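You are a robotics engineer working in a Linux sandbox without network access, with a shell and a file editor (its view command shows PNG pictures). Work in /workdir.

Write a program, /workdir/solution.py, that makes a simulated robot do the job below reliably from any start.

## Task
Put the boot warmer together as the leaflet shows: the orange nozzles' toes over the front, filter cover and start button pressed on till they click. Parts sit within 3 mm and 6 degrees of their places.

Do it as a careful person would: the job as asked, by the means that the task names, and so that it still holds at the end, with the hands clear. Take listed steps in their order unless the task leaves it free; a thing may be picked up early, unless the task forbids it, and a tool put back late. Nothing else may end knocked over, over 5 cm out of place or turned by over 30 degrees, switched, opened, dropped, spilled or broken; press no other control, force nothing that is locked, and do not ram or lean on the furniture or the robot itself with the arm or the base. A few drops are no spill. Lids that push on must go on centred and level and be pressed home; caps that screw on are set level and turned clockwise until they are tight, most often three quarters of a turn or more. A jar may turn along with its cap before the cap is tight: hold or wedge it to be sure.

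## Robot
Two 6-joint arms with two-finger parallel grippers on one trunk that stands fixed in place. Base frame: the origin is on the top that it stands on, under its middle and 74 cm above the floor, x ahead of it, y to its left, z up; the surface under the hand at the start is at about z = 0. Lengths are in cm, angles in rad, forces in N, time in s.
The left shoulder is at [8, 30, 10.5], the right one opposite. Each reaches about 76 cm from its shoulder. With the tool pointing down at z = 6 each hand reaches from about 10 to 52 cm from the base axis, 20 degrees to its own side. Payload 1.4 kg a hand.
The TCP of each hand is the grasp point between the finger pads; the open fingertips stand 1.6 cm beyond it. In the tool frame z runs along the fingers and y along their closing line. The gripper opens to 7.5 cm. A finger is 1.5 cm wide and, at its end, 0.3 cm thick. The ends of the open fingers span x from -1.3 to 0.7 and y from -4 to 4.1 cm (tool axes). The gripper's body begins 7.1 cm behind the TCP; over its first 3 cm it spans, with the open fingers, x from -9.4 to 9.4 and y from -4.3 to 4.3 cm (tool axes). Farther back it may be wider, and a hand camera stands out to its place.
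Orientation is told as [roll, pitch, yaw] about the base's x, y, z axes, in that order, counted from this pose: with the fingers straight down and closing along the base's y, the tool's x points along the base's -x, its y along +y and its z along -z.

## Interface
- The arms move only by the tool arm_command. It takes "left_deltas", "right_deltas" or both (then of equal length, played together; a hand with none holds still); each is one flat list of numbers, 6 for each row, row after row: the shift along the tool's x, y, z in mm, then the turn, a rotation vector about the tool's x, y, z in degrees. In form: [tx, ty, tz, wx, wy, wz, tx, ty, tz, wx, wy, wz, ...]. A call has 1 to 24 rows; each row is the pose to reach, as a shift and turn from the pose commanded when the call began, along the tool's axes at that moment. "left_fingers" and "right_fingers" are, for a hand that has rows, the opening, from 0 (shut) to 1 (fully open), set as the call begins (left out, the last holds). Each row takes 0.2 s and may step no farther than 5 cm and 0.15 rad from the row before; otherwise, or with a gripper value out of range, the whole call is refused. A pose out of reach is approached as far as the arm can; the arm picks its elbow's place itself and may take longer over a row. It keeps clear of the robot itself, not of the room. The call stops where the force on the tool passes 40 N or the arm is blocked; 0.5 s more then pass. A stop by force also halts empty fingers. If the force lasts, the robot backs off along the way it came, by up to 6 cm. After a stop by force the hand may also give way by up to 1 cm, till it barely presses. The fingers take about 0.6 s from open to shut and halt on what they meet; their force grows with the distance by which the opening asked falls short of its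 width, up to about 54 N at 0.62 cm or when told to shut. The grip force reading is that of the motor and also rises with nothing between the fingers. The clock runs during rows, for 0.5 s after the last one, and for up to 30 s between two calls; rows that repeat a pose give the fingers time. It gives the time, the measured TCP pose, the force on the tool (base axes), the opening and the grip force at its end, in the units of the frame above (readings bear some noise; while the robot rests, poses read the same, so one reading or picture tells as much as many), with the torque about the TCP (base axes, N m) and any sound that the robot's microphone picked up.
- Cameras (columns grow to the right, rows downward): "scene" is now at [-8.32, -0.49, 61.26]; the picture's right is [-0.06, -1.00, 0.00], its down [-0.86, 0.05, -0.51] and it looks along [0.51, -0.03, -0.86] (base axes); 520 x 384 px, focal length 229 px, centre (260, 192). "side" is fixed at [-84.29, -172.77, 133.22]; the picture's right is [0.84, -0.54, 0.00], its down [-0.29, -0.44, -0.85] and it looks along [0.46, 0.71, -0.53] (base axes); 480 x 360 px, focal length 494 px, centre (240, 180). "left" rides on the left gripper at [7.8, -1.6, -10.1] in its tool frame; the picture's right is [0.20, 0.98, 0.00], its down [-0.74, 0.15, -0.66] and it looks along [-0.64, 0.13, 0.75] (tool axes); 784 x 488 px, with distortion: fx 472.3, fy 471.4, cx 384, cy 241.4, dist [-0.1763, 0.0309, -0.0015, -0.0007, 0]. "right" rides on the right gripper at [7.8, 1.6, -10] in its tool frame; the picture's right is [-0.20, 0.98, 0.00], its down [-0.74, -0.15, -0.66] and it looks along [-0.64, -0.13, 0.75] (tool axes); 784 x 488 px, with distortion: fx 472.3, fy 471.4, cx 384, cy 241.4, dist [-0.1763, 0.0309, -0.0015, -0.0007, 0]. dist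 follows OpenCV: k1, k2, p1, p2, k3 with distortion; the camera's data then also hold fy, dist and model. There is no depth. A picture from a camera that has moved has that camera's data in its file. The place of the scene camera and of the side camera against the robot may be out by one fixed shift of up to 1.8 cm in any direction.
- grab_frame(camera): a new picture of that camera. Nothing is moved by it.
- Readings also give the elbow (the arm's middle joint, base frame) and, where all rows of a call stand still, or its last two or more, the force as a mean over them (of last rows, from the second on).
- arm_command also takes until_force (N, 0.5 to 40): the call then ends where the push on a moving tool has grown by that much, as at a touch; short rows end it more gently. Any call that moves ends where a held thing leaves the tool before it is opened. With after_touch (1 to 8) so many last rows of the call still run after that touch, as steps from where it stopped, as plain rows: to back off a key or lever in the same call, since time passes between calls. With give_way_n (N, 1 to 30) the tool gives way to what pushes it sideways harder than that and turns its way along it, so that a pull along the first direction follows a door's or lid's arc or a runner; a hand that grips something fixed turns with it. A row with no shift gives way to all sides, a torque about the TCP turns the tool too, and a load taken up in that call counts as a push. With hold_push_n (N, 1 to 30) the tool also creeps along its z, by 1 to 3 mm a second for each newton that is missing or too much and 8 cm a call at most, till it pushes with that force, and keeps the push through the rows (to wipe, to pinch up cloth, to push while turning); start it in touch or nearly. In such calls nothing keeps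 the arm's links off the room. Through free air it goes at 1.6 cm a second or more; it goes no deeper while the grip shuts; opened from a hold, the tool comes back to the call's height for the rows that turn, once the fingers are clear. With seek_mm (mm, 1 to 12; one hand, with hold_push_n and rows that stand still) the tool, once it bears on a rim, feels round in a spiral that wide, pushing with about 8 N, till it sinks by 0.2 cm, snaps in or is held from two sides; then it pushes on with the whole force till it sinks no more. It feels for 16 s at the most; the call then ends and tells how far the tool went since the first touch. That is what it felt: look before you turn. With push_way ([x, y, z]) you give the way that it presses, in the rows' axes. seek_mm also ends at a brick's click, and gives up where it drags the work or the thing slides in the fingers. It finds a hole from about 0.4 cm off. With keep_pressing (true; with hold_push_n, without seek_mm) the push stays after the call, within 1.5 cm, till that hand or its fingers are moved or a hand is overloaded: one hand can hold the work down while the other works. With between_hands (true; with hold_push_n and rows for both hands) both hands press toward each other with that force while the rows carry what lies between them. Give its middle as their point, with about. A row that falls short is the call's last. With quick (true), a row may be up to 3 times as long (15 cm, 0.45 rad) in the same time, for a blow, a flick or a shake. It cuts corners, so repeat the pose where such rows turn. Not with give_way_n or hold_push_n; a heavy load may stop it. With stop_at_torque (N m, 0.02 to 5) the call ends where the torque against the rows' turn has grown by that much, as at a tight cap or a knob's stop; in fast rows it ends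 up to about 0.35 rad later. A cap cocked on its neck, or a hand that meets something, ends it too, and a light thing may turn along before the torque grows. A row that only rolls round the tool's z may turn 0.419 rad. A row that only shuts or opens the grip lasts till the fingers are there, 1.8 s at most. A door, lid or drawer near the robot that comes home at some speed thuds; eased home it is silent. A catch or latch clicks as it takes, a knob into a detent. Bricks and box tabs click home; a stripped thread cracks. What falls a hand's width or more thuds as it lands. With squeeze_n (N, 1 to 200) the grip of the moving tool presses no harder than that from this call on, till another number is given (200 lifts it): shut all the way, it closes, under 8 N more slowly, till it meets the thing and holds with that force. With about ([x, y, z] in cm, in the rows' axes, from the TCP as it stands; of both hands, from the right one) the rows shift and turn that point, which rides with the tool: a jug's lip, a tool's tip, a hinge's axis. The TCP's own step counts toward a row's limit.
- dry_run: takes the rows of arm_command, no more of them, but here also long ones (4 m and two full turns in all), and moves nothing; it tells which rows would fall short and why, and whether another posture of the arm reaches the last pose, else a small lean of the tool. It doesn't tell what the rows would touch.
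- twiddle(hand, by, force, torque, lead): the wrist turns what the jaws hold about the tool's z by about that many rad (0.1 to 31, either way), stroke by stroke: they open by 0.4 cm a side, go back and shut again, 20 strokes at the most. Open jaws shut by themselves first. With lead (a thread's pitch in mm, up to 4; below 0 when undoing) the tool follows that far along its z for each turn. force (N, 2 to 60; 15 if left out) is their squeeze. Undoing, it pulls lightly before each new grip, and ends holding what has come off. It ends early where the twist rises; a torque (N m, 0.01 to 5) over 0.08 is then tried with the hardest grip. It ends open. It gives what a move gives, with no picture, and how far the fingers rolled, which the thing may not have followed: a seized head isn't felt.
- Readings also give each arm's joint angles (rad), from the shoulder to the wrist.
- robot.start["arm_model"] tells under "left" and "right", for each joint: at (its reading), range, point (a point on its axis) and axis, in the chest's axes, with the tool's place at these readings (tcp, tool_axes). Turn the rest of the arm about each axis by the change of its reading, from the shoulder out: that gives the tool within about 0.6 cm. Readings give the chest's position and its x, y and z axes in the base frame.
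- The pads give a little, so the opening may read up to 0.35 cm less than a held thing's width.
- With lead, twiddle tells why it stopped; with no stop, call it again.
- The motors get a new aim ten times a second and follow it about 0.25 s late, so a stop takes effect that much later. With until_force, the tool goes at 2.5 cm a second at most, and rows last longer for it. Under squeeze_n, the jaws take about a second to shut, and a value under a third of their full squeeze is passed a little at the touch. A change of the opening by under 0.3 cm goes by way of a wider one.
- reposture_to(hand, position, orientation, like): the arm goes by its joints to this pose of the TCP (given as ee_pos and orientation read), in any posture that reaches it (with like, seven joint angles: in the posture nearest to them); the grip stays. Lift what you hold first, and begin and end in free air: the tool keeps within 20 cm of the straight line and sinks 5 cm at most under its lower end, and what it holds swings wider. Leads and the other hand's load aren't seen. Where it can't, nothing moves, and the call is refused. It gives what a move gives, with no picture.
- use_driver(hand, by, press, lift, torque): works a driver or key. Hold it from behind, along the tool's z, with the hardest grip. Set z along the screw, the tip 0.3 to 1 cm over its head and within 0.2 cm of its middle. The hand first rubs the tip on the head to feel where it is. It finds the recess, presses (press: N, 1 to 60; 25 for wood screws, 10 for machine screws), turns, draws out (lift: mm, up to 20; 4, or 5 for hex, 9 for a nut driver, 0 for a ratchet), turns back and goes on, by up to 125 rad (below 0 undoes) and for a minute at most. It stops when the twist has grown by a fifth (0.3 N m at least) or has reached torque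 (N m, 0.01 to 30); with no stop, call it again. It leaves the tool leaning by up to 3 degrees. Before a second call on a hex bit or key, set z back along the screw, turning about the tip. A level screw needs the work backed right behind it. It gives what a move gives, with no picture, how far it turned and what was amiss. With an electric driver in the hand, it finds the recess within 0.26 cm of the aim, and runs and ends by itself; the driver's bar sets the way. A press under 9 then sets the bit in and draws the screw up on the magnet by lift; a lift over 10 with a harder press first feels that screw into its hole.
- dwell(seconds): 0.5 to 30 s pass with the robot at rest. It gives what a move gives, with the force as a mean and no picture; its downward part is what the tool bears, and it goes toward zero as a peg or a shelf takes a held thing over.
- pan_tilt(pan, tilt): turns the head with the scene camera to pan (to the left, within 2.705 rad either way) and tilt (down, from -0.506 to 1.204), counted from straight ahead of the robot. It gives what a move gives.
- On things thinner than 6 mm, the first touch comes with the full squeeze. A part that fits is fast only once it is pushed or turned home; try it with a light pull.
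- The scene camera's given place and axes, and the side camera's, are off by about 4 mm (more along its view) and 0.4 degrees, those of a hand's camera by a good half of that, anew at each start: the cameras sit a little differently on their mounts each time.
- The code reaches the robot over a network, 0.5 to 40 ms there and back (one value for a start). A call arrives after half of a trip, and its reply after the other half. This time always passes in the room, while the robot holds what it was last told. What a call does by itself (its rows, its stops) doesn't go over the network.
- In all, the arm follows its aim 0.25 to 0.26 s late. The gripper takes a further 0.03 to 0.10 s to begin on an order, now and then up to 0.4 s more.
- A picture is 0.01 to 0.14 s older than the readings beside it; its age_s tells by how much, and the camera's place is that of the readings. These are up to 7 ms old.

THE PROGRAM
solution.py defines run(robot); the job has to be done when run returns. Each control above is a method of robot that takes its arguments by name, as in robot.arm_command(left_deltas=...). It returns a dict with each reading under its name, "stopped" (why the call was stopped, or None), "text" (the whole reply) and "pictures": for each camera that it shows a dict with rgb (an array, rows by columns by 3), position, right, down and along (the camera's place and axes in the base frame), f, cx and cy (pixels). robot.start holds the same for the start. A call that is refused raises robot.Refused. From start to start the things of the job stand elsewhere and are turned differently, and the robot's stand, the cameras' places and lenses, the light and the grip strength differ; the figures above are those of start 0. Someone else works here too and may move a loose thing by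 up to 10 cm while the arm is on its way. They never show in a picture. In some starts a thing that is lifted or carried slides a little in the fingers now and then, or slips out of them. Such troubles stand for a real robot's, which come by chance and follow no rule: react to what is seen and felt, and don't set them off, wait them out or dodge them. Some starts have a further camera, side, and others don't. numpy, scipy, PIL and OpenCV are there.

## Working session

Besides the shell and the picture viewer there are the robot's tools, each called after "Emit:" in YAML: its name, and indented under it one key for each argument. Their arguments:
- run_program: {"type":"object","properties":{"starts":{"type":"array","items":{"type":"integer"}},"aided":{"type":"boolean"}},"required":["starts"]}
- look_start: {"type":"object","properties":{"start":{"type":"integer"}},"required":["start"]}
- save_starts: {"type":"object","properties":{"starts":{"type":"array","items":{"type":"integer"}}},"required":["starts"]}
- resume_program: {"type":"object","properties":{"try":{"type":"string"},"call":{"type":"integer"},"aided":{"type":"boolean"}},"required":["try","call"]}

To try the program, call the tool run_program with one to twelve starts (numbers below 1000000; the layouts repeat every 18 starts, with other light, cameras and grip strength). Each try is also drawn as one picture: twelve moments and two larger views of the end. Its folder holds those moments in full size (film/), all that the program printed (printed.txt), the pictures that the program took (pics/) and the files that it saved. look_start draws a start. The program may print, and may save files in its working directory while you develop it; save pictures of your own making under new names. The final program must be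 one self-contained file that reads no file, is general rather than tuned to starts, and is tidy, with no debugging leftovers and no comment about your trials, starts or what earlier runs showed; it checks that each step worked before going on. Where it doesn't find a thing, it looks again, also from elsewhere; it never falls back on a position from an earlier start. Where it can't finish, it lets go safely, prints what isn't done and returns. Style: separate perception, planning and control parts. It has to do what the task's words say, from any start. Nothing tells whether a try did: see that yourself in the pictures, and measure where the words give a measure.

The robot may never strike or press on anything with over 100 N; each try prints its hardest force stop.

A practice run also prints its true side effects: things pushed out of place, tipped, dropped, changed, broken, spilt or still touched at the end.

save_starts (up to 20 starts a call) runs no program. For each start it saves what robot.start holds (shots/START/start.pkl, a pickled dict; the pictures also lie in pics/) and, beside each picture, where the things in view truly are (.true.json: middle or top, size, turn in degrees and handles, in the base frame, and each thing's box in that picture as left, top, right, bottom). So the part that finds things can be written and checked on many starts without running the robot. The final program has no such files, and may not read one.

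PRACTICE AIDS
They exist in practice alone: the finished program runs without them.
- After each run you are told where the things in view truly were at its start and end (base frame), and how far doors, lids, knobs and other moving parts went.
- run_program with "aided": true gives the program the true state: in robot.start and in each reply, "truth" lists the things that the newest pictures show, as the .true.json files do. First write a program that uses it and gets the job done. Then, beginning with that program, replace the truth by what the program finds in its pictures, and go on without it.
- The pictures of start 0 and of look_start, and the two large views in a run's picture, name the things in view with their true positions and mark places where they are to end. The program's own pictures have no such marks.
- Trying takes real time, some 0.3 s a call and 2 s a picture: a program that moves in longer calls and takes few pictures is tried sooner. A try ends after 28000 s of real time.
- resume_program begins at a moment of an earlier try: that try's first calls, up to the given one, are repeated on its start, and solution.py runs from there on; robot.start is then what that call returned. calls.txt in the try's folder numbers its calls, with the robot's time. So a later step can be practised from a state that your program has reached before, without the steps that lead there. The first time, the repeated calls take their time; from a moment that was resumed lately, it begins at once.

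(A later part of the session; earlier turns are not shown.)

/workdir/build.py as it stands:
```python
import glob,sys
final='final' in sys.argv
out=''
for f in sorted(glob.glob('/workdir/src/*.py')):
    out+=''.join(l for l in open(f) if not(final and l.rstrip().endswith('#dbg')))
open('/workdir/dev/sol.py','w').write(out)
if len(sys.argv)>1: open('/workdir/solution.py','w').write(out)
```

```bash
cd /workdir; python3 build.py final; diff dev/cand_043.py solution.py; python3 dev/unused.py; grep -c dbg solution.py; awk 'length>130' solution.py | wc -l
```

```text
457c457
<     def equivalents(self):
---
>     def equivalents(self, step=15 * DEG):
460c460
<         return np.concatenate([flip @ self.turns() for flip in flips])
---
>         return np.concatenate([flip @ self.turns(step) for flip in flips])
1562a1563
>         self.absent = None  # a body that is thought away
1593c1594
<         bodies = [body for body in self.world.bodies if body.parent is not hand and body not in ignore]
---
>         bodies = [body for body in self.world.bodies if body.parent is not hand and body not in (self.absent, *ignore)]
1823,1824c1824,1825
<     def pick_costs(self, body, grasps, placed):
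<         poses = placed @ body.kind.equivalents()
---
>     def pick_costs(self, body, grasps, facings):
>         poses = body.pose() @ facings
1858c1859
<         """A move that takes the nearest loose part away from a body that is hemmed in, or None."""
---
>         """A move that takes away a loose part that bars the way to a body, or else the nearest; None if there is none."""
1860,1866c1861,1876
<             return self.gaps(carry(body.pose(), body.shape.skin)[None], 0.0, [(other.shape, other.pose())], 9.0)[0]
<         loose = [other for other in self.world.bodies if other.kind.grips and other.parent is None and other is not body]
<         for other in sorted(loose, key=gap):
<             if gap(other) < 7:
<                 move = self.detour(other, 1.4, 10, None, aversion)
<                 if np.isfinite(move.cost):
<                     return move
---
>             return self.gaps(carry(body.pose(), body.shape.skin)[None], 0.0, [(other.shape, other.pose())], 20.0)[0]
> 
>         def open_without(other):
>             self.absent = other
>             costs = self.pick_costs(body, grasps, body.kind.equivalents())
>             self.absent = None
>             return np.isfinite(costs).any()
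> 
>         grasps = grasps_of(body.kind, 1.1, 10, lean_of(body.pose()) > 1.0)
>         loose = sorted((other for other in self.world.bodies
>                         if other.kind.grips and other.parent is None and other is not body and gap(other) < 20), key=gap)
>         barring = [] if open_without(None) else [other for other in loose if open_without(other)]
>         for other in barring + [other for other in loose if gap(other) < 7]:
>             move = self.detour(other, 1.4, 10, None, aversion)
>             if np.isfinite(move.cost):
>                 return move
1870,1871c1880
<         """The cheapest pick, given the onward costs by hand, grasp and goal."""
<         pick = self.pick_costs(body, grasps, body.pose())
---
>         """The cheapest pick, given the onward costs by hand, grasp and goal; an awkward one is sought in finer turns."""
1873,1875c1882,1889
<         total = pick.min(2) + onward.min(2) + extra
<         h, g = np.unravel_index(np.argmin(total), total.shape)
<         return Transfer(self.world.hands[h], body, grasps[g], body.kind.equivalents()[np.argmin(pick[h, g])],
---
>         for step in (15, 5):
>             facings = body.kind.equivalents(step * DEG)
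>             pick = self.pick_costs(body, grasps, facings)
>             total = pick.min(2) + onward.min(2) + extra
>             h, g = np.unravel_index(np.argmin(total), total.shape)
>             if body.kind.symmetry or np.isfinite(total[h, g]) and pick[h, g].min() < 1.5:
>                 break
>         return Transfer(self.world.hands[h], body, grasps[g], facings[np.argmin(pick[h, g])],
unused ['_', '__len__']
undefined []
[]
0
0
```

```bash
cd /workdir; cp solution.py dev/cand_046.py; cat src/40_planning.py
```

```text
# ======================================================================================
# Planning
# ======================================================================================

STANDOFF, LIFT, HOVER, LOW_HOVER = 6.5, 3.5, 2.5, 1.1
STOP_COST = 3.0


@dataclass
class Grasp:
    """A grip with one anchor and one tilt of the hand."""
    tool: np.ndarray  # the tool's pose in the thing's frame
    width: float
    wide: float       # opening with which to reach round the thing
    cost: float
    spare: bool

    @property
    def loose(self):
        """Opening with which to let go of the thing."""
        return min(self.wide, self.width + 1.3)


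def grasps_of(kind, room, step=10, fallen=False, spares=False):
    """The grasps, at tilts that many degrees apart, in which the thing stays clear of the gripper's body.

    What has fallen over may also be taken from its underside.
    """
    def cost(grip, anchor, tilt):
        off_middle = norm(np.subtract(anchor, (grip.anchors or kind.grips[0].anchors)[0]) * (0.6, 0.6, 0.25))
        return off_middle + min(0.8 * ((tilt - 12) * DEG) ** 2, 2) + 0.5 * (2.2 - min(room, FULL_OPENING - grip.width))

    tilts = range(-180, 180, step) if fallen else range(-90, 91, step)
    grasps = [Grasp(shift(*anchor) @ hand_pose(grip.azimuth, tilt * DEG) @ shift(z=-grip.depth), grip.width,
                    min(FULL_OPENING, grip.width + room), cost(grip, anchor, tilt), anchor in grip.spares)
              for grip in kind.grips for anchor in grip.anchors + grip.spares * spares for tilt in tilts]
    balls = LINK_BALLS[3]
    return [grasp for grasp in grasps if (kind.shape.distance(carry(grasp.tool, balls[:, :3])) - balls[:, 3]).min() > 0.3]


@dataclass
class Transfer:
    """One move of a part, to its slot or, where it needs another grasp first, to a pose on the table."""
    hand: Hand
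    body: Body
    grasp: Grasp
    facing: np.ndarray  # the equivalent of the body's pose to which the grasp applies
    goal: np.ndarray
    slot: Slot
    cost: float

    def pick_pose(self):
        return self.body.pose() @ self.facing @ self.grasp.tool


class Planner:
    """Clearances, free paths, viewpoints and grasps, for the world as it is estimated."""

    LEAST_GAP, LEAST_SLACK = 0.15, 0.07
    GRASP_SETS = (2.2, 10), (1.1, 5)  # room round the part and step of the tilts: first the easy, then the narrow grasps
    JOINT_REACH = np.array([40.0, 40.0, 35.0, 22.0, 17.0, 10.0])
    TABLE_SPOTS = box(np.arange(12, 48, 1.5), np.arange(-42, 43, 1.5), [0.0])

    def __init__(self, world):
        self.world = world
        self.random = np.random.default_rng(0)
        self.imagined = []  # obstacles that are not there yet
        self.absent = None  # a body that is thought away
        self.floor = 0.0    # raised while things may stand about unseen

    def seat(self, slot):
        return self.world.base.pose() @ slot.seat

    def misfit(self, body, slot):
        """How far a body is from sitting in a slot: aside, above its seat, and turned or leaning."""
        seats = self.seat(slot) @ (slot.kind.turns() if slot.kind.symmetry else np.eye(4)[None])
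        errors = inverse(seats) @ body.pose()
        angle = norm(to_twist(errors)[:, 3:]).min() if slot.kind.symmetry else lean_of(errors[0])
        return norm(errors[0, :2, 3]), errors[0, 2, 3], angle

    def gaps(self, centres, radii, obstacles, cap):
        """Least distance of each row of balls from the obstacles, given as (shape, pose)."""
        least = np.full(len(centres), cap)
        middles = centres.mean(1)
        reaches = (norm(centres - middles[:, None]) + radii).max(1)
        for shape, placed in obstacles:
            back = inverse(placed)
            rows = np.nonzero(shape.box_distance(carry(back, middles)) - reaches < least)[0]
            if len(rows):
                local = carry(back, centres[rows])
                distance = shape.box_distance(local) - radii
                close = distance < least[rows, None]
                distance[close] = shape.distance(local[close]) - np.broadcast_to(radii, close.shape)[close]
                least[rows] = np.minimum(least[rows], distance.min(1))
        return least

    def clearance(self, hand, q, opening, load=None, ignore=(), cap=4.0):
        """Least distance of the arm and its load (shape, pose in the tool) from all else, for rows of joints."""
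        bodies = [body for body in self.world.bodies if body.parent is not hand and body not in (self.absent, *ignore)]
        obstacles = [(body.shape, body.pose()) for body in bodies] + self.imagined
        tool = hand.links(q)[3]
        centres, radii = hand.balls(q)
        fingers = np.vstack([np.vstack([skin, FINGER_TIP]) + (0, side * opening / 2, 0) for side, skin in FINGER_SKINS.items()])
        points = fingers if load is None else np.vstack([fingers, carry(load[1], load[0].skin)])
        points = carry(tool, points)
        upper, fore, wrist = np.cumsum([len(balls) for balls in LINK_BALLS[:3]])
        least = np.minimum((centres[..., 2] - radii)[:, upper:].min(1), points[..., 2].min(1)) - self.floor
        shoulder = len(SHOULDER_BALLS)  # it hardly strays, so a gap there counts threefold
        least = np.minimum.reduce([least, 3 * self.gaps(centres[:, :shoulder], radii[:shoulder], obstacles, cap / 3),
                                   self.gaps(centres[:, shoulder:fore], radii[shoulder:fore], obstacles, cap),
                                   self.gaps(centres[:, fore:], radii[fore:], obstacles, cap),
                                   self.gaps(points, 0.0, obstacles, cap)])
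        for leaflet in self.world.all_of(LEAFLET):
            wall = leaflet.shape.high[0] - 2
            least = np.minimum(least, wall - carry(inverse(leaflet.pose()), centres)[..., 0].max(1) - 2)
        ends = np.concatenate([centres[:, wrist:], points[:, ::5]], 1)
        end_radii = np.r_[radii[wrist:], np.zeros(ends.shape[1] - len(radii[wrist:]))]
        own = norm(ends[:, :, None] - centres[:, None, :upper]) - np.maximum(end_radii, 1.0)[:, None] - radii[:upper]
        other = self.world.other(hand)
        moving = np.vstack([np.column_stack(other.balls(other.q)), np.column_stack(other.fist(other.q))]) + (0, 0, 0, 1.2)
        foreign = np.vstack([POLE_BALLS, other.column(), moving])
        return np.minimum.reduce([least, own.min((1, 2)), self.ball_gap(ends, end_radii, self.feet()),
                                  self.ball_gap(centres, radii, foreign) - 1.0, self.ball_gap(ends, end_radii, foreign) - 0.3,
                                  self.ball_gap(*hand.fist(q), moving) - 1.0])

    def feet(self):
        return np.vstack([POLE_BALLS[:1]] + [hand.foot() for hand in self.world.hands])

    @staticmethod
    def ball_gap(centres, radii, balls):
        distance = cdist(centres.reshape(-1, 3), balls[:, :3]) - balls[:, 3]
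        return (distance.min(1).reshape(centres.shape[:2]) - radii).min(1)

    def clearance_now(self, hand, q, cap=4.0):
        """Clearance with the present opening and load."""
        load = (hand.held.shape, hand.held.local) if hand.held else None
        return self.clearance(hand, q, hand.opening, load, cap=cap)

    def segment(self, start, end, step=1.2):
        count = int(np.ceil(norm((end - start) * self.JOINT_REACH) / step)) + 1
        return np.linspace(start, end, max(count, 2))

    def path(self, hand, goal):
        """Corners of a free path in joint space, or None; near its ends it may be as tight as they are."""
        ends = np.array([hand.q, goal])
        room, slack = self.clearance_now(hand, ends), min(0.05, hand.kinematics.slack(ends).min() - 0.02)
        if room[1] < 0:
            return None

        def passes(q, margin):
            away = norm((q[:, None] - ends) * self.JOINT_REACH)
            needed = np.minimum(margin, (room - 0.15 - 0.1 * np.abs(room) + 0.08 * away).min(1))
            return (self.clearance_now(hand, q, margin + 0.1) >= needed) & (hand.kinematics.slack(q) > slack)

        for margin, tries in ((3.5, 120), (2.2, 300), (1.2, 900)):
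            paths = []
            while len(paths) < 3 and (corners := self.connect(hand, ends, lambda q: passes(q, margin), tries)):
                paths.append(self.shorten(corners, lambda q: passes(q, margin)))
                if self.length(paths[-1]) < 1.4 * self.length(ends) + 15:
                    break
            if paths:
                return min(paths, key=self.length)
        return None

    def length(self, corners):
        return norm(np.diff(corners, axis=0) * self.JOINT_REACH).sum()

    def connect(self, hand, ends, passes, tries):
        """Grows a random tree from either end until the two meet."""
        trees = [([end], [None]) for end in ends]

        def grow(tree, target):
            nodes, parents = tree
            nearest = int(np.argmin(norm((np.array(nodes) - target) * self.JOINT_REACH)))
            steps = self.segment(nodes[nearest], target)[1:]
            reached = 0
            for chunk in np.split(steps, [4, 20]):
                free = passes(chunk) if len(chunk) else np.ones(0, bool)
                reached += int(np.cumprod(free).sum())
                if not free.all():
                    break
            for index in sorted({reached // 2, reached} - {0}):
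                nodes.append(steps[index - 1])
                parents.append(nearest)
            return reached == len(steps)

        def branch(tree):
            nodes, parents = tree
            chain = [len(nodes) - 1]
            while parents[chain[-1]] is not None:
                chain.append(parents[chain[-1]])
            return [nodes[index] for index in chain]

        for number in range(tries):
            if grow(trees[number % 2], trees[1 - number % 2][0][-1]):
                return branch(trees[0])[::-1] + branch(trees[1])[1:]
            nodes = trees[number % 2][0]
            grow(trees[number % 2], self.sample(hand, nodes[self.random.integers(len(nodes))]))
        return None

    def sample(self, hand, near):
        """Random joint angles, mostly with the tool raised from where it is at the given ones."""
        kinematics = hand.kinematics
        rise = self.random.normal((0, 0, 7), (3, 3, 4))
        q = kinematics.joints(shift(*rise) @ kinematics.tool(near) @ from_twist(np.r_[0, 0, 0, self.random.normal(0, 0.12, 3)]))
        if self.random.random() < 0.4 or np.isnan(q).any():
            q = near + self.random.normal((0, -0.25, 0, -0.1, 0, 0), 0.35)
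        low = np.maximum(kinematics.low + self.LEAST_SLACK, [-np.inf, -0.8, 0.6, -np.inf, -np.inf, -np.inf])
        return np.clip(q, low, kinematics.high - self.LEAST_SLACK)

    def shorten(self, corners, passes):
        corners = list(corners)
        for number in range(24):
            if len(corners) == 2:
                break
            legs = len(corners) - 1
            first, last = (0, legs - 1) if number == 0 else np.sort(self.random.choice(legs, 2, replace=False))
            a, b = self.random.random(2) * (number % 2)
            start = corners[first] + a * (corners[first + 1] - corners[first])
            end = corners[last + 1] + b * (corners[last] - corners[last + 1])
            if passes(self.segment(start, end)).all():
                corners[first + 1:last + 1] = [start, end] if number % 2 else []
        return corners

    def posture_cost(self, hand, tools):
        """Joint readings for tool poses and their awkwardness, which is infinite out of reach."""
        q = hand.joints(tools)
        slack = np.minimum(hand.kinematics.slack(q), hand.kinematics.slack(q + hand.bend(q, hand.errors)) + 0.03)
        cost = 12 * np.maximum(0.25 - slack, 0) ** 2 + 0.5 * (q[..., 4] - np.pi / 2) ** 2 + 0.1 * q[..., 5] ** 2
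        cost += 1.5 * np.maximum(1.1 - q[..., 2], 0) ** 2
        for barred in hand.barred:
            cost += 4 * np.exp(-(norm(q - barred) / 0.2) ** 2)
        return q, np.where((slack > self.LEAST_SLACK) & (q[..., 1] > -0.9), cost, np.inf)

    def views(self, hand, target, distance):
        """Ways for the hand's camera to see a point past the fingers: joints, cost, side, tilt and eye.

        It costs more to see it from another distance or toward the picture's edge; the arm is not to swing behind the robot.
        """
        ahead = np.arctan2(*(target - hand.kinematics.origin)[1::-1])
        sides, tilts, ranges = box(np.arange(-90, 91, 15) * DEG, np.arange(-20, 61, 10) * DEG, (0.8, 1.0, 1.25, 1.6)).T
        ways = box((0, -0.28, 0.28, -0.55, 0.55), (-0.2, -0.38), [1])
        rays = distance * ranges[:, None] * unit(ways)[:, None]
        tools = shift(*target) @ hand_pose(ahead + sides, tilts) @ pose(position=-carry(hand.camera.local, rays))
        q, cost = self.posture_cost(hand, tools)
        cost += np.maximum(ranges, ranges ** -2) + 3 * norm(ways - ways[0])[:, None]
        cost[np.abs(q[..., 0]) > 1.6] = np.inf
        eyes = (tools @ hand.camera.local)[..., :3, 3]
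        return q.reshape(-1, 6), cost.ravel(), np.tile(sides, len(ways)), np.tile(tilts, len(ways)), eyes.reshape(-1, 3)

    def in_sight(self, hand, eye, points, subject):
        """The share of the points that neither the other arm nor a thing, but for the subject, hides."""
        other = self.world.other(hand)
        balls = np.vstack([POLE_BALLS, other.column(), np.column_stack(other.balls(other.q))])
        rays = points - eye
        along = np.clip((balls[:, :3] - eye) @ rays.T / (rays * rays).sum(1), 0, 1)
        shown = (norm(eye + along[..., None] * rays - balls[:, None, :3]) > balls[:, 3:]).all(0)
        for thing in other.fingers() + [body for body in self.world.bodies if body is not subject]:
            back = inverse(thing.pose())
            shown &= ~thing.shape.hides(carry(back, eye), carry(back, points))
        return shown.mean()

    def best_view(self, hand, q, cost, eyes, points, subject, margin):
        """The cheapest of the views that is free and shows the points, or None."""
        best, least = None, np.inf
        for index in np.argsort(cost)[:np.isfinite(cost).sum()]:
            if cost[index] >= least:
                break
            if self.clearance_now(hand, q[index, None], margin + 1)[0] > margin:
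                shown = self.in_sight(hand, eyes[index], points, subject)
                if shown > 0.3 and cost[index] + 4 * (1 - shown) < least:
                    best, least = q[index], cost[index] + 4 * (1 - shown)
        return best

    def viewpoint(self, hand, target, distance, subject=None, side=0.0, tilt=25 * DEG, margin=4.0):
        """Joints at which the hand's camera sees a point; side and tilt are wishes."""
        q, cost, sides, tilts, eyes = self.views(hand, target, distance)
        cost += (sides - side) ** 2 + (tilts - tilt) ** 2
        return self.best_view(hand, q, cost, eyes, target + ring(1.5, 0, corners=6), subject, margin)

    def cross_view(self, hand, body):
        """Joints at which the hand's camera sees a body from above, across the line of sight of the other hand's."""
        target = body.pose()[:3, 3]
        q, cost, _, _, eyes = self.views(hand, target, 26)
        sight = unit(target - self.world.other(hand).camera.pose()[:3, 3])
        rays = unit(target - eyes)
        cost = 0.4 * cost + 2 * (rays @ sight) ** 2 + 8 * (rays[:, 2] + 0.55) ** 2
        return self.best_view(hand, q, cost, eyes, carry(body.pose(), body.shape.skin), body, 3.0)

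    @staticmethod
    def nudge(hand, body, retry):
        """How far to aim beside a slot at each retry: first along the line of sight, which is judged worst."""
        x, y = 0.15 * unit((body.middle() - hand.camera.pose()[:3, 3])[:2])
        return np.array([(0, 0), (x, y), (-x, -y), (-y, x), (y, -x)][retry % 5])

    def station_costs(self, hand, body, grasps, poses, rise, placing):
        """Cost of taking a body from each pose (or of leaving it there) with each grasp.

        To leave it there, a cramped arm may come in low and go away upward.
        """
        costs = np.full((len(grasps), len(poses)), np.inf)
        for number, grasp in enumerate(grasps):
            tools = poses @ grasp.tool
            level = np.nonzero((np.abs(tools[:, 2, 1]) < (0.6 if body.kind.symmetry else 0.2)) & (tools[:, 2, 2] < 0.05))[0]
            empty = [tools[level] @ shift(z=-back) for back in (0, STANDOFF / 2, STANDOFF)]
            laden = [shift(z=height) @ tools[level] for height in (1.2, rise / 2 + 0.6, rise)]
            q, cost = self.posture_cost(hand, np.array(empty + laden))
            if placing:
                low_q, low_cost = self.posture_cost(hand, shift(z=rise - HOVER + LOW_HOVER) @ tools[level])
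                cramped = np.isinf(cost) & np.isfinite(cost[0])
                q, cost = np.where(cramped[..., None], low_q, q), np.where(cramped, low_cost + STOP_COST + 1, cost)
            cost = cost.max(0, initial=0)
            usable = np.isfinite(cost)
            if not usable.any():
                continue
            opening = (grasp.loose if placing else grasp.wide) + 0.4
            gaps = self.clearance(hand, q[:, usable].reshape(-1, 6), opening, None, [body], 2.5).reshape(6, -1)
            if not placing:
                gaps[0] = np.minimum(gaps[0], self.clearance(hand, q[0, usable], grasp.width, None, [body], 0.5))
            tight = 2.5 * np.maximum(1.3 - gaps[1:].min(0), 0) ** 2 + 0.3 * (2.5 - gaps[2]) ** 2
            costs[number, level[usable]] = np.where(gaps.min(0) > self.LEAST_GAP, cost[usable] + tight, np.inf)
        return costs

    def slot_costs(self, body, grasps, slot):
        """Poses in which a body fills a slot, and the costs by hand, grasp and pose."""
        poses, rise = self.seat(slot) @ shift(z=slot.drop) @ slot.kind.turns(), slot.depth + slot.hurdle + HOVER
        return poses, np.array([self.station_costs(hand, body, grasps, poses, rise, True) for hand in self.world.hands])

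    def pick_costs(self, body, grasps, facings):
        poses = body.pose() @ facings
        return np.array([self.station_costs(hand, body, grasps, poses, LIFT, False) for hand in self.world.hands])

    def hardest_slot(self, slots, bodies):
        """The slot that would be hardest to reach once the others are filled."""
        def cost(slot):
            self.imagined = [(other.kind.shape, self.seat(other)) for other in slots if other is not slot]
            grasps = grasps_of(slot.kind, 2.2, 15)
            costs = self.slot_costs(next(body for body in bodies if body.kind is slot.kind), grasps, slot)[1].min(2)
            self.imagined = []
            return np.minimum(costs.min(1), 20).sum()
        return max(slots, key=cost) if len(slots) > 1 else slots[0]

    def transfer(self, bodies, slot, aversion):
        """The best next move toward filling a slot with one of the bodies; None if there is none."""
        options = []
        for room, step in self.GRASP_SETS:
            if min((option.cost for option in options), default=np.inf) > 2:
                options += self.direct_moves(bodies, grasps_of(slot.kind, room, step), slot, aversion)
        for room, step in self.GRASP_SETS:
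            if min(option.cost for option in options) > 6:
                options += [self.detour(body, room, step, slot, aversion) for body in bodies]
        if min(option.cost for option in options) == np.inf:
            options += self.direct_moves(bodies, grasps_of(slot.kind, 1.1, 10, spares=True), slot, aversion)
        if min(option.cost for option in options) == np.inf:
            options += [self.detour(body, 1.1, 10, slot, aversion, anywhere=40) for body in bodies]
        best = min(options, key=lambda option: option.cost)
        return best if np.isfinite(best.cost) else None

    def direct_moves(self, bodies, grasps, slot, aversion):
        goals, place = self.slot_costs(bodies[0], grasps, slot)
        return [self.best_move(body, grasps, place, goals, slot, aversion) for body in bodies]

    def make_room(self, body, aversion):
        """A move that takes away a loose part that bars the way to a body, or else the nearest; None if there is none."""
        def gap(other):
            return self.gaps(carry(body.pose(), body.shape.skin)[None], 0.0, [(other.shape, other.pose())], 20.0)[0]

        def open_without(other):
            self.absent = other
            costs = self.pick_costs(body, grasps, body.kind.equivalents())
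            self.absent = None
            return np.isfinite(costs).any()

        grasps = grasps_of(body.kind, 1.1, 10, lean_of(body.pose()) > 1.0)
        loose = sorted((other for other in self.world.bodies
                        if other.kind.grips and other.parent is None and other is not body and gap(other) < 20), key=gap)
        barring = [] if open_without(None) else [other for other in loose if open_without(other)]
        for other in barring + [other for other in loose if gap(other) < 7]:
            move = self.detour(other, 1.4, 10, None, aversion)
            if np.isfinite(move.cost):
                return move
        return None

    def best_move(self, body, grasps, onward, goals, slot, aversion):
        """The cheapest pick, given the onward costs by hand, grasp and goal; an awkward one is sought in finer turns."""
        extra = [[grasp.cost + aversion(hand, body, grasp) for grasp in grasps] for hand in self.world.hands]
        for step in (15, 5):
            facings = body.kind.equivalents(step * DEG)
            pick = self.pick_costs(body, grasps, facings)
            total = pick.min(2) + onward.min(2) + extra
            h, g = np.unravel_index(np.argmin(total), total.shape)
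            if body.kind.symmetry or np.isfinite(total[h, g]) and pick[h, g].min() < 1.5:
                break
        return Transfer(self.world.hands[h], body, grasps[g], facings[np.argmin(pick[h, g])],
                        goals[np.argmin(onward[h, g])], slot, total[h, g])

    def elbow_room(self, body, points, cap):
        """Least distance of each row of points from the other things and from the robot's feet."""
        obstacles = [(other.shape, other.pose()) for other in self.world.bodies if other is not body]
        return np.minimum(self.gaps(points, 0.0, obstacles, cap), self.ball_gap(points, 0.0, self.feet()) - 3)

    def free_spots(self, body):
        """Places on the table with room round them, a few within easy reach of either arm and of both."""
        spots = self.TABLE_SPOTS
        room = self.elbow_room(body, spots[:, None] + UP, 10.0)
        room = np.where(room > 4.0, room + self.random.normal(0, 0.3, len(room)), -np.inf)
        left, right = (np.abs(norm(spots + UP - hand.kinematics.origin) - 32) for hand in self.world.hands)
        chosen = []
        for stretch in (np.maximum(left, right), left, right) * 2:
            best = np.argmax(room - 0.3 * stretch)
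            if np.isfinite(room[best]):
                chosen.append(best)
                room[norm(spots - spots[best]) < 9] = -np.inf
        return spots[chosen]

    def stops(self, body, rests, anywhere=0):
        """Poses in which a body can be set down in these ways: at the free spots, or that many from all over the table."""
        kind = body.kind
        ways = [turn("z", yaw * DEG) @ rest for rest in rests
                for yaw in range(0, 360, 360 if kind.symmetry == 0 and abs(rest[2, 2]) > 0.99 else 30)]
        affordable = 400000 // (len(ways) * len(kind.shape.skin))
        spots = self.random.permutation(self.TABLE_SPOTS)[:affordable] if anywhere else self.free_spots(body)
        stops = (pose(position=spots)[:, None] @ np.array(ways)).reshape(-1, 4, 4)
        stops = stops[self.elbow_room(body, carry(stops, kind.shape.skin), 3.0) > 1.5]
        return self.random.permutation(stops)[:anywhere] if anywhere else stops

    def detour(self, body, room, step, slot, aversion, anywhere=0):
        """The first move of the cheapest way to the slot (if any) that sets the body down for a new grasp."""
        kind, fallen = body.kind, lean_of(body.pose()) > 1.0
        grasps = grasps_of(kind, room, step, fallen, spares=body.parent is not None or room < 2)
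        own = np.array([grasp.cost for grasp in grasps])
        stops = self.stops(body, kind.rests() if fallen else kind.rests()[:1], anywhere)
        if not len(stops):
            return Transfer(None, body, None, None, None, None, np.inf)
        goals = (stops[:, None] @ kind.turns()).reshape(-1, 4, 4)
        costs = np.array([self.station_costs(hand, body, grasps, goals, LIFT, False) for hand in self.world.hands])
        at_stop = costs.reshape(2, len(grasps), len(stops), -1).min(3)
        direct = self.slot_costs(body, grasps, slot)[1].min(2) if slot else np.zeros((2, len(grasps)))
        to_go = direct = np.where([grasp.spare for grasp in grasps], np.inf, direct)
        for _ in range(2):
            from_stop = STOP_COST + (at_stop + (to_go + own)[..., None]).min((0, 1))
            to_go = np.minimum(direct, (at_stop + from_stop).min(2))
        return self.best_move(body, grasps, costs + np.repeat(from_stop, len(kind.turns())), goals, None, aversion)

    def onward(self, transfer, slots):
        """The best goal for a held part as it now sits in the fingers: one of the slots, else the table."""
        hand, body = transfer.hand, transfer.body
        grasp = replace(transfer.grasp, tool=inverse(body.local))

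        def move(slot, places):
            goals = (places[:, None] @ body.kind.turns()).reshape(-1, 4, 4)
            rise = slot.depth + slot.hurdle + HOVER if slot else LIFT
            costs = self.station_costs(hand, body, [grasp], shift(z=0.7) @ goals, rise, True)[0]
            costs += 0 if slot else 6 + 4 * lean_of(goals)
            return replace(transfer, grasp=grasp, goal=goals[np.argmin(costs)], slot=slot, cost=costs.min())

        moves = [move(slot, self.seat(slot)[None]) for slot in slots if slot.kind is body.kind]
        for anywhere in (0, 300):
            if len(stops := self.stops(body, body.kind.rests(), anywhere)):
                moves.append(move(None, stops))
            if any(np.isfinite(option.cost) for option in moves):
                return min(moves, key=lambda option: option.cost)
        return None

    def lowest(self, hand):
        """The pose straight below in which a held part just comes to touch what is under it."""
        tools = between(hand.pose(), shift(z=-30) @ hand.pose(), np.linspace(0, 1, 121))
        q, skin = hand.joints(tools), carry(tools @ hand.held.local, hand.held.shape.skin)
        others = [(body.shape, body.pose()) for body in self.world.bodies if body is not hand.held]
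        room = np.minimum(self.gaps(skin, 0.0, others, 1.0), self.clearance(hand, np.nan_to_num(q), hand.opening))
        free = (hand.kinematics.slack(q) > 0) & (np.minimum(room, skin[..., 2].min(1)) > -0.2)
        return tools[max(np.cumprod(free).sum() - 1, 0)]

    def press_pose(self, body, aversion):
        """The hand, and its pose in a part's frame, that presses the middle of its top with shut fingers."""
        azimuths, tilts, _ = box(np.arange(0, 360, 15) * DEG, np.arange(10, 61, 10) * DEG, [0]).T
        tools = shift(z=body.shape.high[2]) @ hand_pose(azimuths, tilts) @ shift(*-FINGER_TIP[1])
        options = []
        for hand in self.world.hands:
            q, cost = self.posture_cost(hand, np.array([shift(z=height) @ body.pose() @ tools for height in (0, LIFT)]))
            for index in np.nonzero(np.isfinite(cost.max(0)))[0]:
                gap = self.clearance(hand, q[:, index], 0.0, None, [body], 2.0).min()
                reach = norm(hand.kinematics.tool(q[0, index])[:2, 3] - hand.kinematics.origin[:2])
                total = cost[:, index].max() + tilts[index] ** 2 + (2 - gap) ** 2 + reach / 50 + aversion(hand, body, None)
                options += [(total, hand, tools[index])] if gap > self.LEAST_GAP else []
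        return min(options, key=lambda option: option[0])[1:] if options else None

    def within_reach(self, hand, tool):
        return np.isfinite(self.posture_cost(hand, tool[None])[1][0])

    def retreat(self, hand, body):
        """Where open fingers go to leave a body: straight back, or up if there is no room for that."""
        for tool in (hand.pose() @ shift(z=-STANDOFF), shift(z=LIFT) @ hand.pose()):
            if self.within_reach(hand, tool) and self.clearance(hand, hand.joints(tool[None]), hand.opening, None, [body])[0] > 0:
                return tool
            dbg.log("  RETREAT not free", body.kind.name)  #dbg
        return shift(z=HOVER) @ hand.pose()

    def way_out(self, hand):
        """A pose that the tool reaches on a straight line out of a tight spot, or None."""
        here, best, most = hand.pose(), None, -np.inf
        for up, back in ((4, 0), (0, 5), (3, 3), (2, 0)):
            end = shift(z=up) @ here @ shift(z=-back)
            q = hand.joints(between(here, end, np.linspace(0.15, 1, 6)))
            if hand.kinematics.slack(q).min() > 0 and (room := self.clearance_now(hand, q, 1.5).sum()) > most:
                best, most = end, room
        return best
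```

```bash
cd /workdir; cat src/60_job.py; cd dev; timeout 300 python3 t_plan.py 0 10 13 2>&1 | tail -20
```

```text
class Job:
    """Puts the parts together, one move a round; each round begins with a check of the whole scene."""

    MOST_ROUNDS, MOST_VIEWS, MOST_TRIES, MOST_FAILURES, MOST_IMPASSES = 70, 16, 6, 12, 2
    UNSEEN_HEIGHT = 8.5

    def __init__(self, robot):
        self.robot = robot
        self.world = World(robot.start)
        self.planner = Planner(self.world)
        self.arms = {hand: Arm(robot, hand, self.planner) for hand in self.world.hands}
        self.steps, self.slots = self.world.steps, self.world.slots
        self.transfer = None   # the move of the part that a hand holds
        self.attempts = []     # hand, body and grasp (None for a press) of what was tried and has not worked
        self.uncalibrated, self.sought, self.impasses = list(self.world.hands), None, 0
        dbg.start(self)  #dbg

    def aversion(self, hand, body, grasp):
        """Extra cost of what resembles a failed attempt; it stays below that of setting a part down on the way."""
        failed = [tried for by, what, tried in self.attempts
                  if by is hand and what is body and (tried is None) == (grasp is None)]
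        total = sum(0.7 + (grasp is not None and np.allclose(tried.tool, grasp.tool, atol=0.25)) for tried in failed)
        return STOP_COST * np.tanh(total / STOP_COST)

    # Looking

    def look(self, camera, subject=None):
        """Takes a picture and refines what it shows; also tells whether that includes the subject."""
        reply = self.robot.grab_frame(camera=camera.name)
        dbg.frame(reply)  #dbg
        sight = self.world.sight(camera, reply["pictures"][camera.name])
        seen = self.world.refresh(sight, subject)
        dbg.looked(self, sight)  #dbg
        if subject and subject.lost:
            self.world.give_up(subject)
            self.world.discover(sight)
        return sight, seen

    def visit(self, target, distance, subject=None, side=0.0):
        """Looks at a point with the nearer free hand that can; returns its sight, or None."""
        hands = [hand for hand in self.world.hands if not hand.held]
        for hand in sorted(hands, key=lambda hand: norm(target - hand.kinematics.origin)):
            if not self.world.other(hand).held:
                self.arms[self.world.other(hand)].park()
            q = self.planner.viewpoint(hand, target, distance, subject, side, margin=6.0)
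            if q is not None:
                self.arms[hand].travel(q, FULL_OPENING)
                return self.look(hand.camera, subject)[0]
        return None

    def search(self, overview, finds):
        """Looks from elsewhere for what is missing: where it last was, then wherever it may be hidden.

        What turns up after it was lost gets a second look from another side.
        """
        chances = SearchMap(self.world, overview)
        chances.note(finds, 60)
        for kind in KINDS:
            for body in self.world.adrift(kind):
                body.doubted = True
        for side in np.resize([0, 40, -40], self.MOST_VIEWS) * DEG:
            subject = next(iter(self.world.doubted()), None)
            if subject:
                subject.doubted = False
            elif not self.world.missing():
                break
            sight = self.visit(subject.middle() if subject else chances.best_spot(), 30 if subject else 34, subject, side)
            if sight is not None:
                finds = self.world.discover(sight)
                chances.rule_out(sight)
                chances.note(finds, 30)
                dbg.found(self)  #dbg

    def calibrate(self, arm):
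        """Learns an arm's errors from a few views of the base."""
        for distance, side, tilt in ((34, 0, 30), (26, 45, 20), (26, -45, 40)):
            q = self.planner.viewpoint(arm.hand, self.world.base.middle(), distance, self.world.base, side * DEG, tilt * DEG, 5.0)
            if q is not None:
                arm.travel(q)
                sight, _ = self.look(arm.hand.camera)
                self.world.see_robot(sight)
                self.world.discover(sight)
        arm.park()

    def sits(self, body, slot, above=0.0):
        aside, height, angle = self.planner.misfit(body, slot)
        dbg.log(f"  misfit {body.kind.name} {aside:.2f} {height:.2f} {angle / DEG:.1f}") if aside < 3 and (above or aside > 0.2 or abs(height) > 0.3 or angle > 2 * DEG) else None  #dbg
        play = 3 * DEG if above and not slot.kind.symmetry else 0.0
        return not body.lost and aside < 0.45 and height < 0.5 + above and angle < 4 * DEG + play

    def check_slots(self):
        """Finds out which slots are filled; a part that seems not to sit gets a closer look."""
        for slot in reversed(self.slots):
            body = slot.part
            if body in self.world.on_base() and not self.sits(body, slot):
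                body.pin(self.world.base, slot.seat)
                if not any(above.below is slot and above.part for above in self.slots):
                    self.visit(body.middle(), 19 + body.shape.radius, body)
            slot.part = next((other for other in self.world.on_base()
                              if other.kind is slot.kind and self.sits(other, slot)), None)
            if slot.part and not slot.part.seated:
                slot.part.pin(self.world.base, slot.seat)
            if body and body is not slot.part:
                body.seated = body.latched = False
                raise Setback(f"the {slot.kind.name} is not in its place")

    def check_grip(self):
        """Finds out whether the part that was being carried is still in the fingers."""
        arm, body = self.arms[self.transfer.hand], self.transfer.body
        arm.grip(0)
        if arm.hand.opening < min(1.0, self.transfer.grasp.width - 0.5):
            print(f"The {body.kind.name} has fallen.")
            body.set_down(shift(*body.middle()[:2]) @ body.kind.rests()[0], 3.0, 30)
            body.lost = True
            arm.hand.held = self.transfer = None

    def review(self):
        """Gets the empty hands out of the way and brings all that is known up to date."""
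        if self.transfer:
            self.check_grip()
        for arm in self.arms.values():
            arm.back_off() if arm.hand.held else arm.park()
        sight, _ = self.look(self.world.scene_camera)
        if not self.world.bodies:
            self.world.see_robot(sight)
        finds = self.world.discover(sight)
        dbg.found(self)  #dbg
        try:
            self.planner.floor = self.UNSEEN_HEIGHT if self.world.missing() else 0.0
            while self.uncalibrated and BASE not in self.world.missing() and not self.transfer:
                self.calibrate(self.arms[self.uncalibrated.pop()])
            if self.world.doubted() or self.world.missing() not in ([], self.sought):
                self.search(sight, finds)
                self.world.discover(sight, caution=0.0)
        finally:
            self.planner.floor = 0.0
        self.sought = self.world.missing()
        if BASE in self.sought or self.uncalibrated and not self.transfer:
            self.sought = None
            raise Setback("the base was not to be seen")
        self.check_slots()
        self.park_empty_hands()

    def park_empty_hands(self):
        for arm in self.arms.values():
            if not arm.hand.held:
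                arm.park()

    # Handling

    def pick(self, transfer):
        """Takes hold of a part and lifts it."""
        arm, hand, body, grasp = self.arms[transfer.hand], transfer.hand, transfer.body, transfer.grasp
        planned = transfer.pick_pose()
        arm.travel(arm.joints_for(planned @ shift(z=-STANDOFF)), grasp.wide)
        seen = False
        for back in (2.5, 0.0):
            body.loosen(0.05 * body.slack())
            seen |= self.look(hand.camera, body)[1]
            if not seen and back == 0:
                self.world.give_up(body)
            if body.lost:
                if self.aversion(hand, body, grasp) > 2:
                    hand.doubt()
                    self.uncalibrated.append(hand)
                raise Setback(f"the {body.kind.name} is not where it was")
            moved = norm(to_twist(inverse(planned) @ transfer.pick_pose()) * np.repeat([1, 8], 3))
            *aside, ahead = (inverse(hand.pose()) @ transfer.pick_pose())[:3, 3]
            dbg.log(f"  pick moved {moved:.2f} aside {np.hypot(*aside):.2f} back {back}")  #dbg
            if moved > 2.0 or back == 0 and np.hypot(*aside) > 0.9:
                raise Setback(f"the {body.kind.name} has moved")
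            if np.hypot(*aside) > 0.7:
                arm.glide(transfer.pick_pose() @ shift(z=-ahead))
            arm.glide(transfer.pick_pose() @ shift(z=-back))
        arm.settle(transfer.pick_pose(), 0.13)
        arm.expect(transfer.pick_pose(), 0.7)
        slip = to_twist(inverse(hand.pose()) @ transfer.pick_pose()) * [1, 0, 1, 0, 1, 0]
        arm.grip(0)
        if not -0.5 < hand.opening - grasp.width < 0.3:
            arm.grip(grasp.wide)
            body.loosen(body.slack())
            raise Setback(f"the fingers did not close on the {body.kind.name} as they should")
        local = from_twist(slip) @ inverse(grasp.tool)
        body.attach(hand, local, reframe(spreads((0.3, 0.1, 0.3), (1.5, 3, 1.5)), inverse(local)))
        body.seated = body.latched = False
        hand.held, self.transfer = body, transfer
        for slot in self.slots:
            slot.part = None if slot.part is body else slot.part
        arm.glide(shift(z=LIFT) @ hand.pose())
        dbg.fault(self, "lift", transfer)  #dbg
        body.loosen(0.1 * body.slack())
        if not self.look(hand.camera, body)[1] and body.lost:
            raise Setback(f"the {body.kind.name} has not come up with the fingers")

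    def let_go(self, transfer):
        self.arms[transfer.hand].grip(transfer.grasp.loose)
        transfer.hand.held = self.transfer = None

    def withdraw(self, transfer):
        """Draws the open fingers back from a part and looks at it."""
        transfer.body.loosen(0.05 * transfer.body.slack())
        self.arms[transfer.hand].glide(self.planner.retreat(transfer.hand, transfer.body))
        return self.look(transfer.hand.camera, transfer.body)[1]

    def set_down(self, transfer):
        """Puts the held part on the table."""
        arm, hand, body = self.arms[transfer.hand], transfer.hand, transfer.body
        arm.travel(arm.joints_for(shift(z=LIFT) @ transfer.goal @ inverse(body.local)))
        self.look(hand.camera, body)
        for height in (1.0, 0.3, -0.15):
            arm.glide(shift(z=height) @ transfer.goal @ inverse(body.local), 0.6)
        self.let_go(transfer)
        body.set_down(transfer.goal, 0.4, 3)
        self.withdraw(transfer)

    def watch(self, transfer, cameras):
        """Measures how the held part stands to the base."""
        transfer.body.loosen(0.1 * transfer.body.slack())
        self.world.base.loosen(self.world.base.sliding(0.05, 0.2))
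        for camera in cameras:
            self.look(camera, transfer.body if camera is transfer.hand.camera else None)
        if transfer.body.lost or self.world.base.lost:
            raise Setback(f"the {(transfer.body if transfer.body.lost else self.world.base).kind.name} is not where it should be")

    def second_camera(self, transfer):
        """Brings the free hand to where it sees the held part from the side; else the head's camera has to do."""
        hand = self.world.other(transfer.hand)
        q = self.planner.cross_view(hand, transfer.body)
        if q is None or self.planner.path(hand, q) is None:
            return self.world.scene_camera
        self.arms[hand].travel(q, FULL_OPENING)
        return hand.camera

    def insert(self, transfer):
        """Lines the held part up with its slot and lowers it; where it catches, lifts it and tries again."""
        arm, hand, body, slot = self.arms[transfer.hand], transfer.hand, transfer.body, transfer.slot
        facing = turn("z", yaw_of(inverse(self.planner.seat(slot)) @ transfer.goal))

        def tool_at(height):
            return shift(*nudge, height) @ self.planner.seat(slot) @ facing @ inverse(body.local)

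        def sinks_to(height):
            for _ in range(2):
                arm.glide(tool_at(height), 0.35, tolerance=3.0)
                if self.planner.misfit(body, slot)[1] < height + 0.4:
                    return True
            return False

        brim, cameras, nudge = slot.depth + slot.hurdle, [hand.camera], np.zeros(2)
        hover = brim + (HOVER if self.planner.within_reach(hand, tool_at(brim + HOVER)) else LOW_HOVER)
        arm.travel(arm.joints_for(tool_at(hover)))
        dbg.fault(self, "hover", transfer)  #dbg
        for attempt in range(self.MOST_TRIES):
            if len(cameras) == 1 and (slot.fiddly or attempt):
                cameras.append(self.second_camera(transfer))
            self.watch(transfer, cameras)
            self.check_room(transfer, tool_at(hover if attempt == 0 else slot.depth + 1), tool_at(slot.drop + 0.6))
            if attempt == 0:
                arm.settle(tool_at(min(hover, brim + 1.5)), 0.5, tries=2)
            arm.glide(tool_at(slot.depth + 0.5))
            self.watch(transfer, cameras)
            arm.settle(tool_at(slot.depth + 0.4), 0.15, body.local[:3, 3])
            if sinks_to(slot.depth - 0.75):
                if slot.depth - 0.75 > slot.drop:
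                    sinks_to(slot.drop - 0.1)
                self.watch(transfer, cameras)
                if self.sits(body, slot, slot.drop):
                    return
            nudge = self.planner.nudge(hand, body, attempt)
            arm.relax()
            arm.settle(shift(z=slot.depth + 1 - self.planner.misfit(body, slot)[1]) @ hand.pose(), 0.25, tries=2)
        raise Setback(f"the {body.kind.name} does not go in")

    def check_room(self, transfer, start, end):
        """Makes sure that the hand is where it was meant to be and has a free way between two poses."""
        hand = transfer.hand
        q = np.array([self.arms[hand].joints_for(tool) for tool in between(start, end, np.linspace(0, 1, 4))])
        if norm(start[:3, 3] - hand.pose()[:3, 3]) > 3.0 or self.planner.clearance(hand, q, hand.opening).min() < -0.1:
            raise Setback(f"the {transfer.body.kind.name} or its place has shifted")

    def put_in(self, transfer):
        """Puts the held part into its slot and checks that it stays there."""
        body, slot = transfer.body, transfer.slot
        self.insert(transfer)
        self.let_go(transfer)
        body.pin(self.world.base, slot.seat)
        slot.part = body
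        self.world.base.loosen(self.world.base.sliding(0.2, 0.7))
        self.withdraw(transfer)
        if not self.sits(body, slot):
            raise Setback(f"the {body.kind.name} seems not to have stayed in its place")

    def press(self, body, hand, tool):
        """Presses a part home with the shut fingers, harder and harder until it clicks."""
        arm = self.arms[hand]
        self.attempts.append((hand, body, None))
        arm.travel(arm.joints_for(shift(z=LIFT) @ body.pose() @ tool), FULL_OPENING)
        before = body.middle()
        if not self.look(hand.camera, body)[1] and body.lost or norm(body.middle() - before) > 1.5:
            raise Setback(f"the {body.kind.name} is not where it was")
        arm.grip(0)
        arm.glide(shift(z=0.8) @ body.pose() @ tool)
        arm.settle(shift(z=0.6) @ body.pose() @ tool, 0.2, FINGER_TIP[1])
        arm.glide(shift(z=-0.3) @ body.pose() @ tool, 0.35)
        for force in range(8, 33, 6):
            if not body.latched:
                arm.push(force, FINGER_TIP[1])
        arm.relax()
        arm.glide(shift(z=LIFT) @ hand.pose())
        self.world.base.loosen(self.world.base.sliding(0.2, 0.7))
        if not body.latched:
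            raise Setback(f"the {body.kind.name} has not clicked")

    # Deciding

    def open_slots(self):
        """What is left of the first step that is not done."""
        return next(filter(None, ([slot for slot in step if not slot.done] for step in self.steps)), [])

    def choose(self, slots, loose):
        """The next move toward filling the slots with loose parts; what lies astray on the base is taken first."""
        strays = [body for body in loose if body.parent is self.world.base]
        if strays:
            loose = [max(strays, key=lambda body: body.middle()[2])]
        slots = [slot for slot in slots if any(body.kind is slot.kind for body in loose)]
        if slots:
            slot = self.planner.hardest_slot(slots, loose)
            loose = [body for body in loose if body.kind is slot.kind]
            transfer = self.planner.transfer(loose, slot, self.aversion)
        elif strays:
            transfer = self.planner.detour(loose[0], 1.4, 10, None, self.aversion)
        else:
            raise Impasse("a part is not to be found")
        if transfer is None or not np.isfinite(transfer.cost):
            transfer = next(filter(None, (self.planner.make_room(body, self.aversion) for body in loose)), None)
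        if transfer is None:
            raise Impasse(f"there is no way to take the {loose[0].kind.name} to its place")
        return transfer

    def advance(self, slots):
        """Makes one move toward finishing the slots."""
        unlatched = [slot for slot in slots if slot.part]
        if self.transfer:
            hand, body = self.transfer.hand, self.transfer.body
            hopeful = not body.lost and self.aversion(hand, body, self.transfer.grasp) < 2
            transfer = self.planner.onward(self.transfer, [slot for slot in slots if hopeful and not slot.part])
            if transfer is None:
                raise Impasse(f"there is no place for the {body.kind.name}")
        elif unlatched:
            body = unlatched[0].part
            presses = sum(what is body and grasp is None for _, what, grasp in self.attempts)
            if presses % 3 < 2 and (plan := self.planner.press_pose(body, self.aversion)):
                return self.press(body, *plan)
            self.attempts.append((None, body, None))
            transfer = self.choose(unlatched[:1], [body])
        else:
            seated = [slot.part for slot in self.slots]
            transfer = self.choose(slots, [body for body in self.world.bodies
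                                           if body.kind.grips and body.located and body not in seated])
        dbg.transfer(transfer)  #dbg
        if sum(what is transfer.body for _, what, _ in self.attempts) >= self.MOST_FAILURES:
            raise Impasse(f"the {transfer.body.kind.name} will not go into its place")
        self.attempts.append((transfer.hand, transfer.body, transfer.grasp))
        if not self.transfer:
            self.pick(transfer)
        self.transfer = transfer
        self.put_in(transfer) if transfer.slot else self.set_down(transfer)
        self.attempts.pop()

    def reconsider(self, impasse):
        """Doubts the poses of the parts that are due, and has them sought anew, before giving up."""
        self.impasses += 1
        if self.impasses > self.MOST_IMPASSES:
            raise impasse
        for body in self.world.bodies:
            if not body.seated and any(slot.kind is body.kind for slot in self.open_slots()):
                self.world.give_up(body)
        self.sought = None

    def assemble(self):
        for arm in self.arms.values():
            arm.rise()
        self.go_on()  #dbg
    def go_on(self):  #dbg
        for _ in range(self.MOST_ROUNDS):
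            dbg.checkpoint(self)  #dbg
            try:
                self.review()
                if not self.open_slots() and not self.transfer:
                    return
                self.advance(self.open_slots())
            except (Setback, self.robot.Refused) as setback:
                print(f"Setback: {setback}.")
                dbg.log("SETBACK", setback)  #dbg
            except Impasse as impasse:
                dbg.log("IMPASSE", impasse)  #dbg
                self.reconsider(impasse)
        raise Impasse("there were too many setbacks")

    def put_aside(self):
        if transfer := self.planner.onward(self.transfer, []):
            self.set_down(transfer)

    def put_straight_down(self):
        transfer = self.transfer
        try:
            self.arms[transfer.hand].glide(self.planner.lowest(transfer.hand), 0.6)
        finally:
            self.let_go(transfer)
            transfer.body.set_down(transfer.body.pose(), 1.0, 10)
        self.withdraw(transfer)

    def finish(self):
        """Sets down what is still held, takes the hands away and tells what is not done."""
        for way in (self.put_aside, self.put_aside, self.put_straight_down):
            try:
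                if self.transfer:
                    way()
            except (Setback, self.robot.Refused) as setback:
                print(f"Setback: {setback}.")
            self.park_empty_hands()
        left = [slot.kind.name for slot in self.slots if not slot.done]
        print("Not done: " + ", ".join(left) + "." if left else "The boot warmer is put together.")


def run(robot):
    if dbg.experiment(robot, globals()): return  #dbg
    job = Job(robot)
    try:
        job.assemble()
    except (Impasse, Setback, robot.Refused) as reason:
        print(f"Cannot go on: {reason}.")
    finally:
        job.finish()
0 50s(10) dri:r20/0.3 ced:r20/0.0 air:r20/0.0 fil:r20/0.2 sta:l10/0.3 gre:r20/0.0 gre:r20/0.0 gre:r20/0.2 gre:l30/0.2 tea:r20/0.2 tea:r40/0.2 bla:r30/0.5 bla:l40/0.5 ora:r45/5.1 ora>T:r0/4.2 ora:r40/0.9
10 62s(10) dri:l0/0.4 air:r20/0.0 ced:r40/0.8 fil:r20/0.1 sta:l10/0.1 gre:l20/0.0 gre:l20/0.1 gre:l30/0.1 gre:r20/0.0 tea:l30/0.1 tea:r40/0.2 bla:l30/0.3 bla:r30/0.1 ora>T:r0/4.8 ora:l60/1.4 ora>T:l0/4.4 ora:l40/1.0
13 86s(16) dri:l30/3.3 air:l20/0.1 ced:r10/0.0 fil:r10/0.1 sta:l20/0.3 gre:r20/0.0 gre:l20/0.0 gre:r20/0.1 gre:l20/0.0 tea:l40/0.3 tea:r30/0.6 bla:r50/0.6 bla>T:r0/3.6 bla:l30/0.1 ora>T:l10/4.0 ora:r50/0.9 ora>T:r10/3.8 ora:l50/0.8
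```

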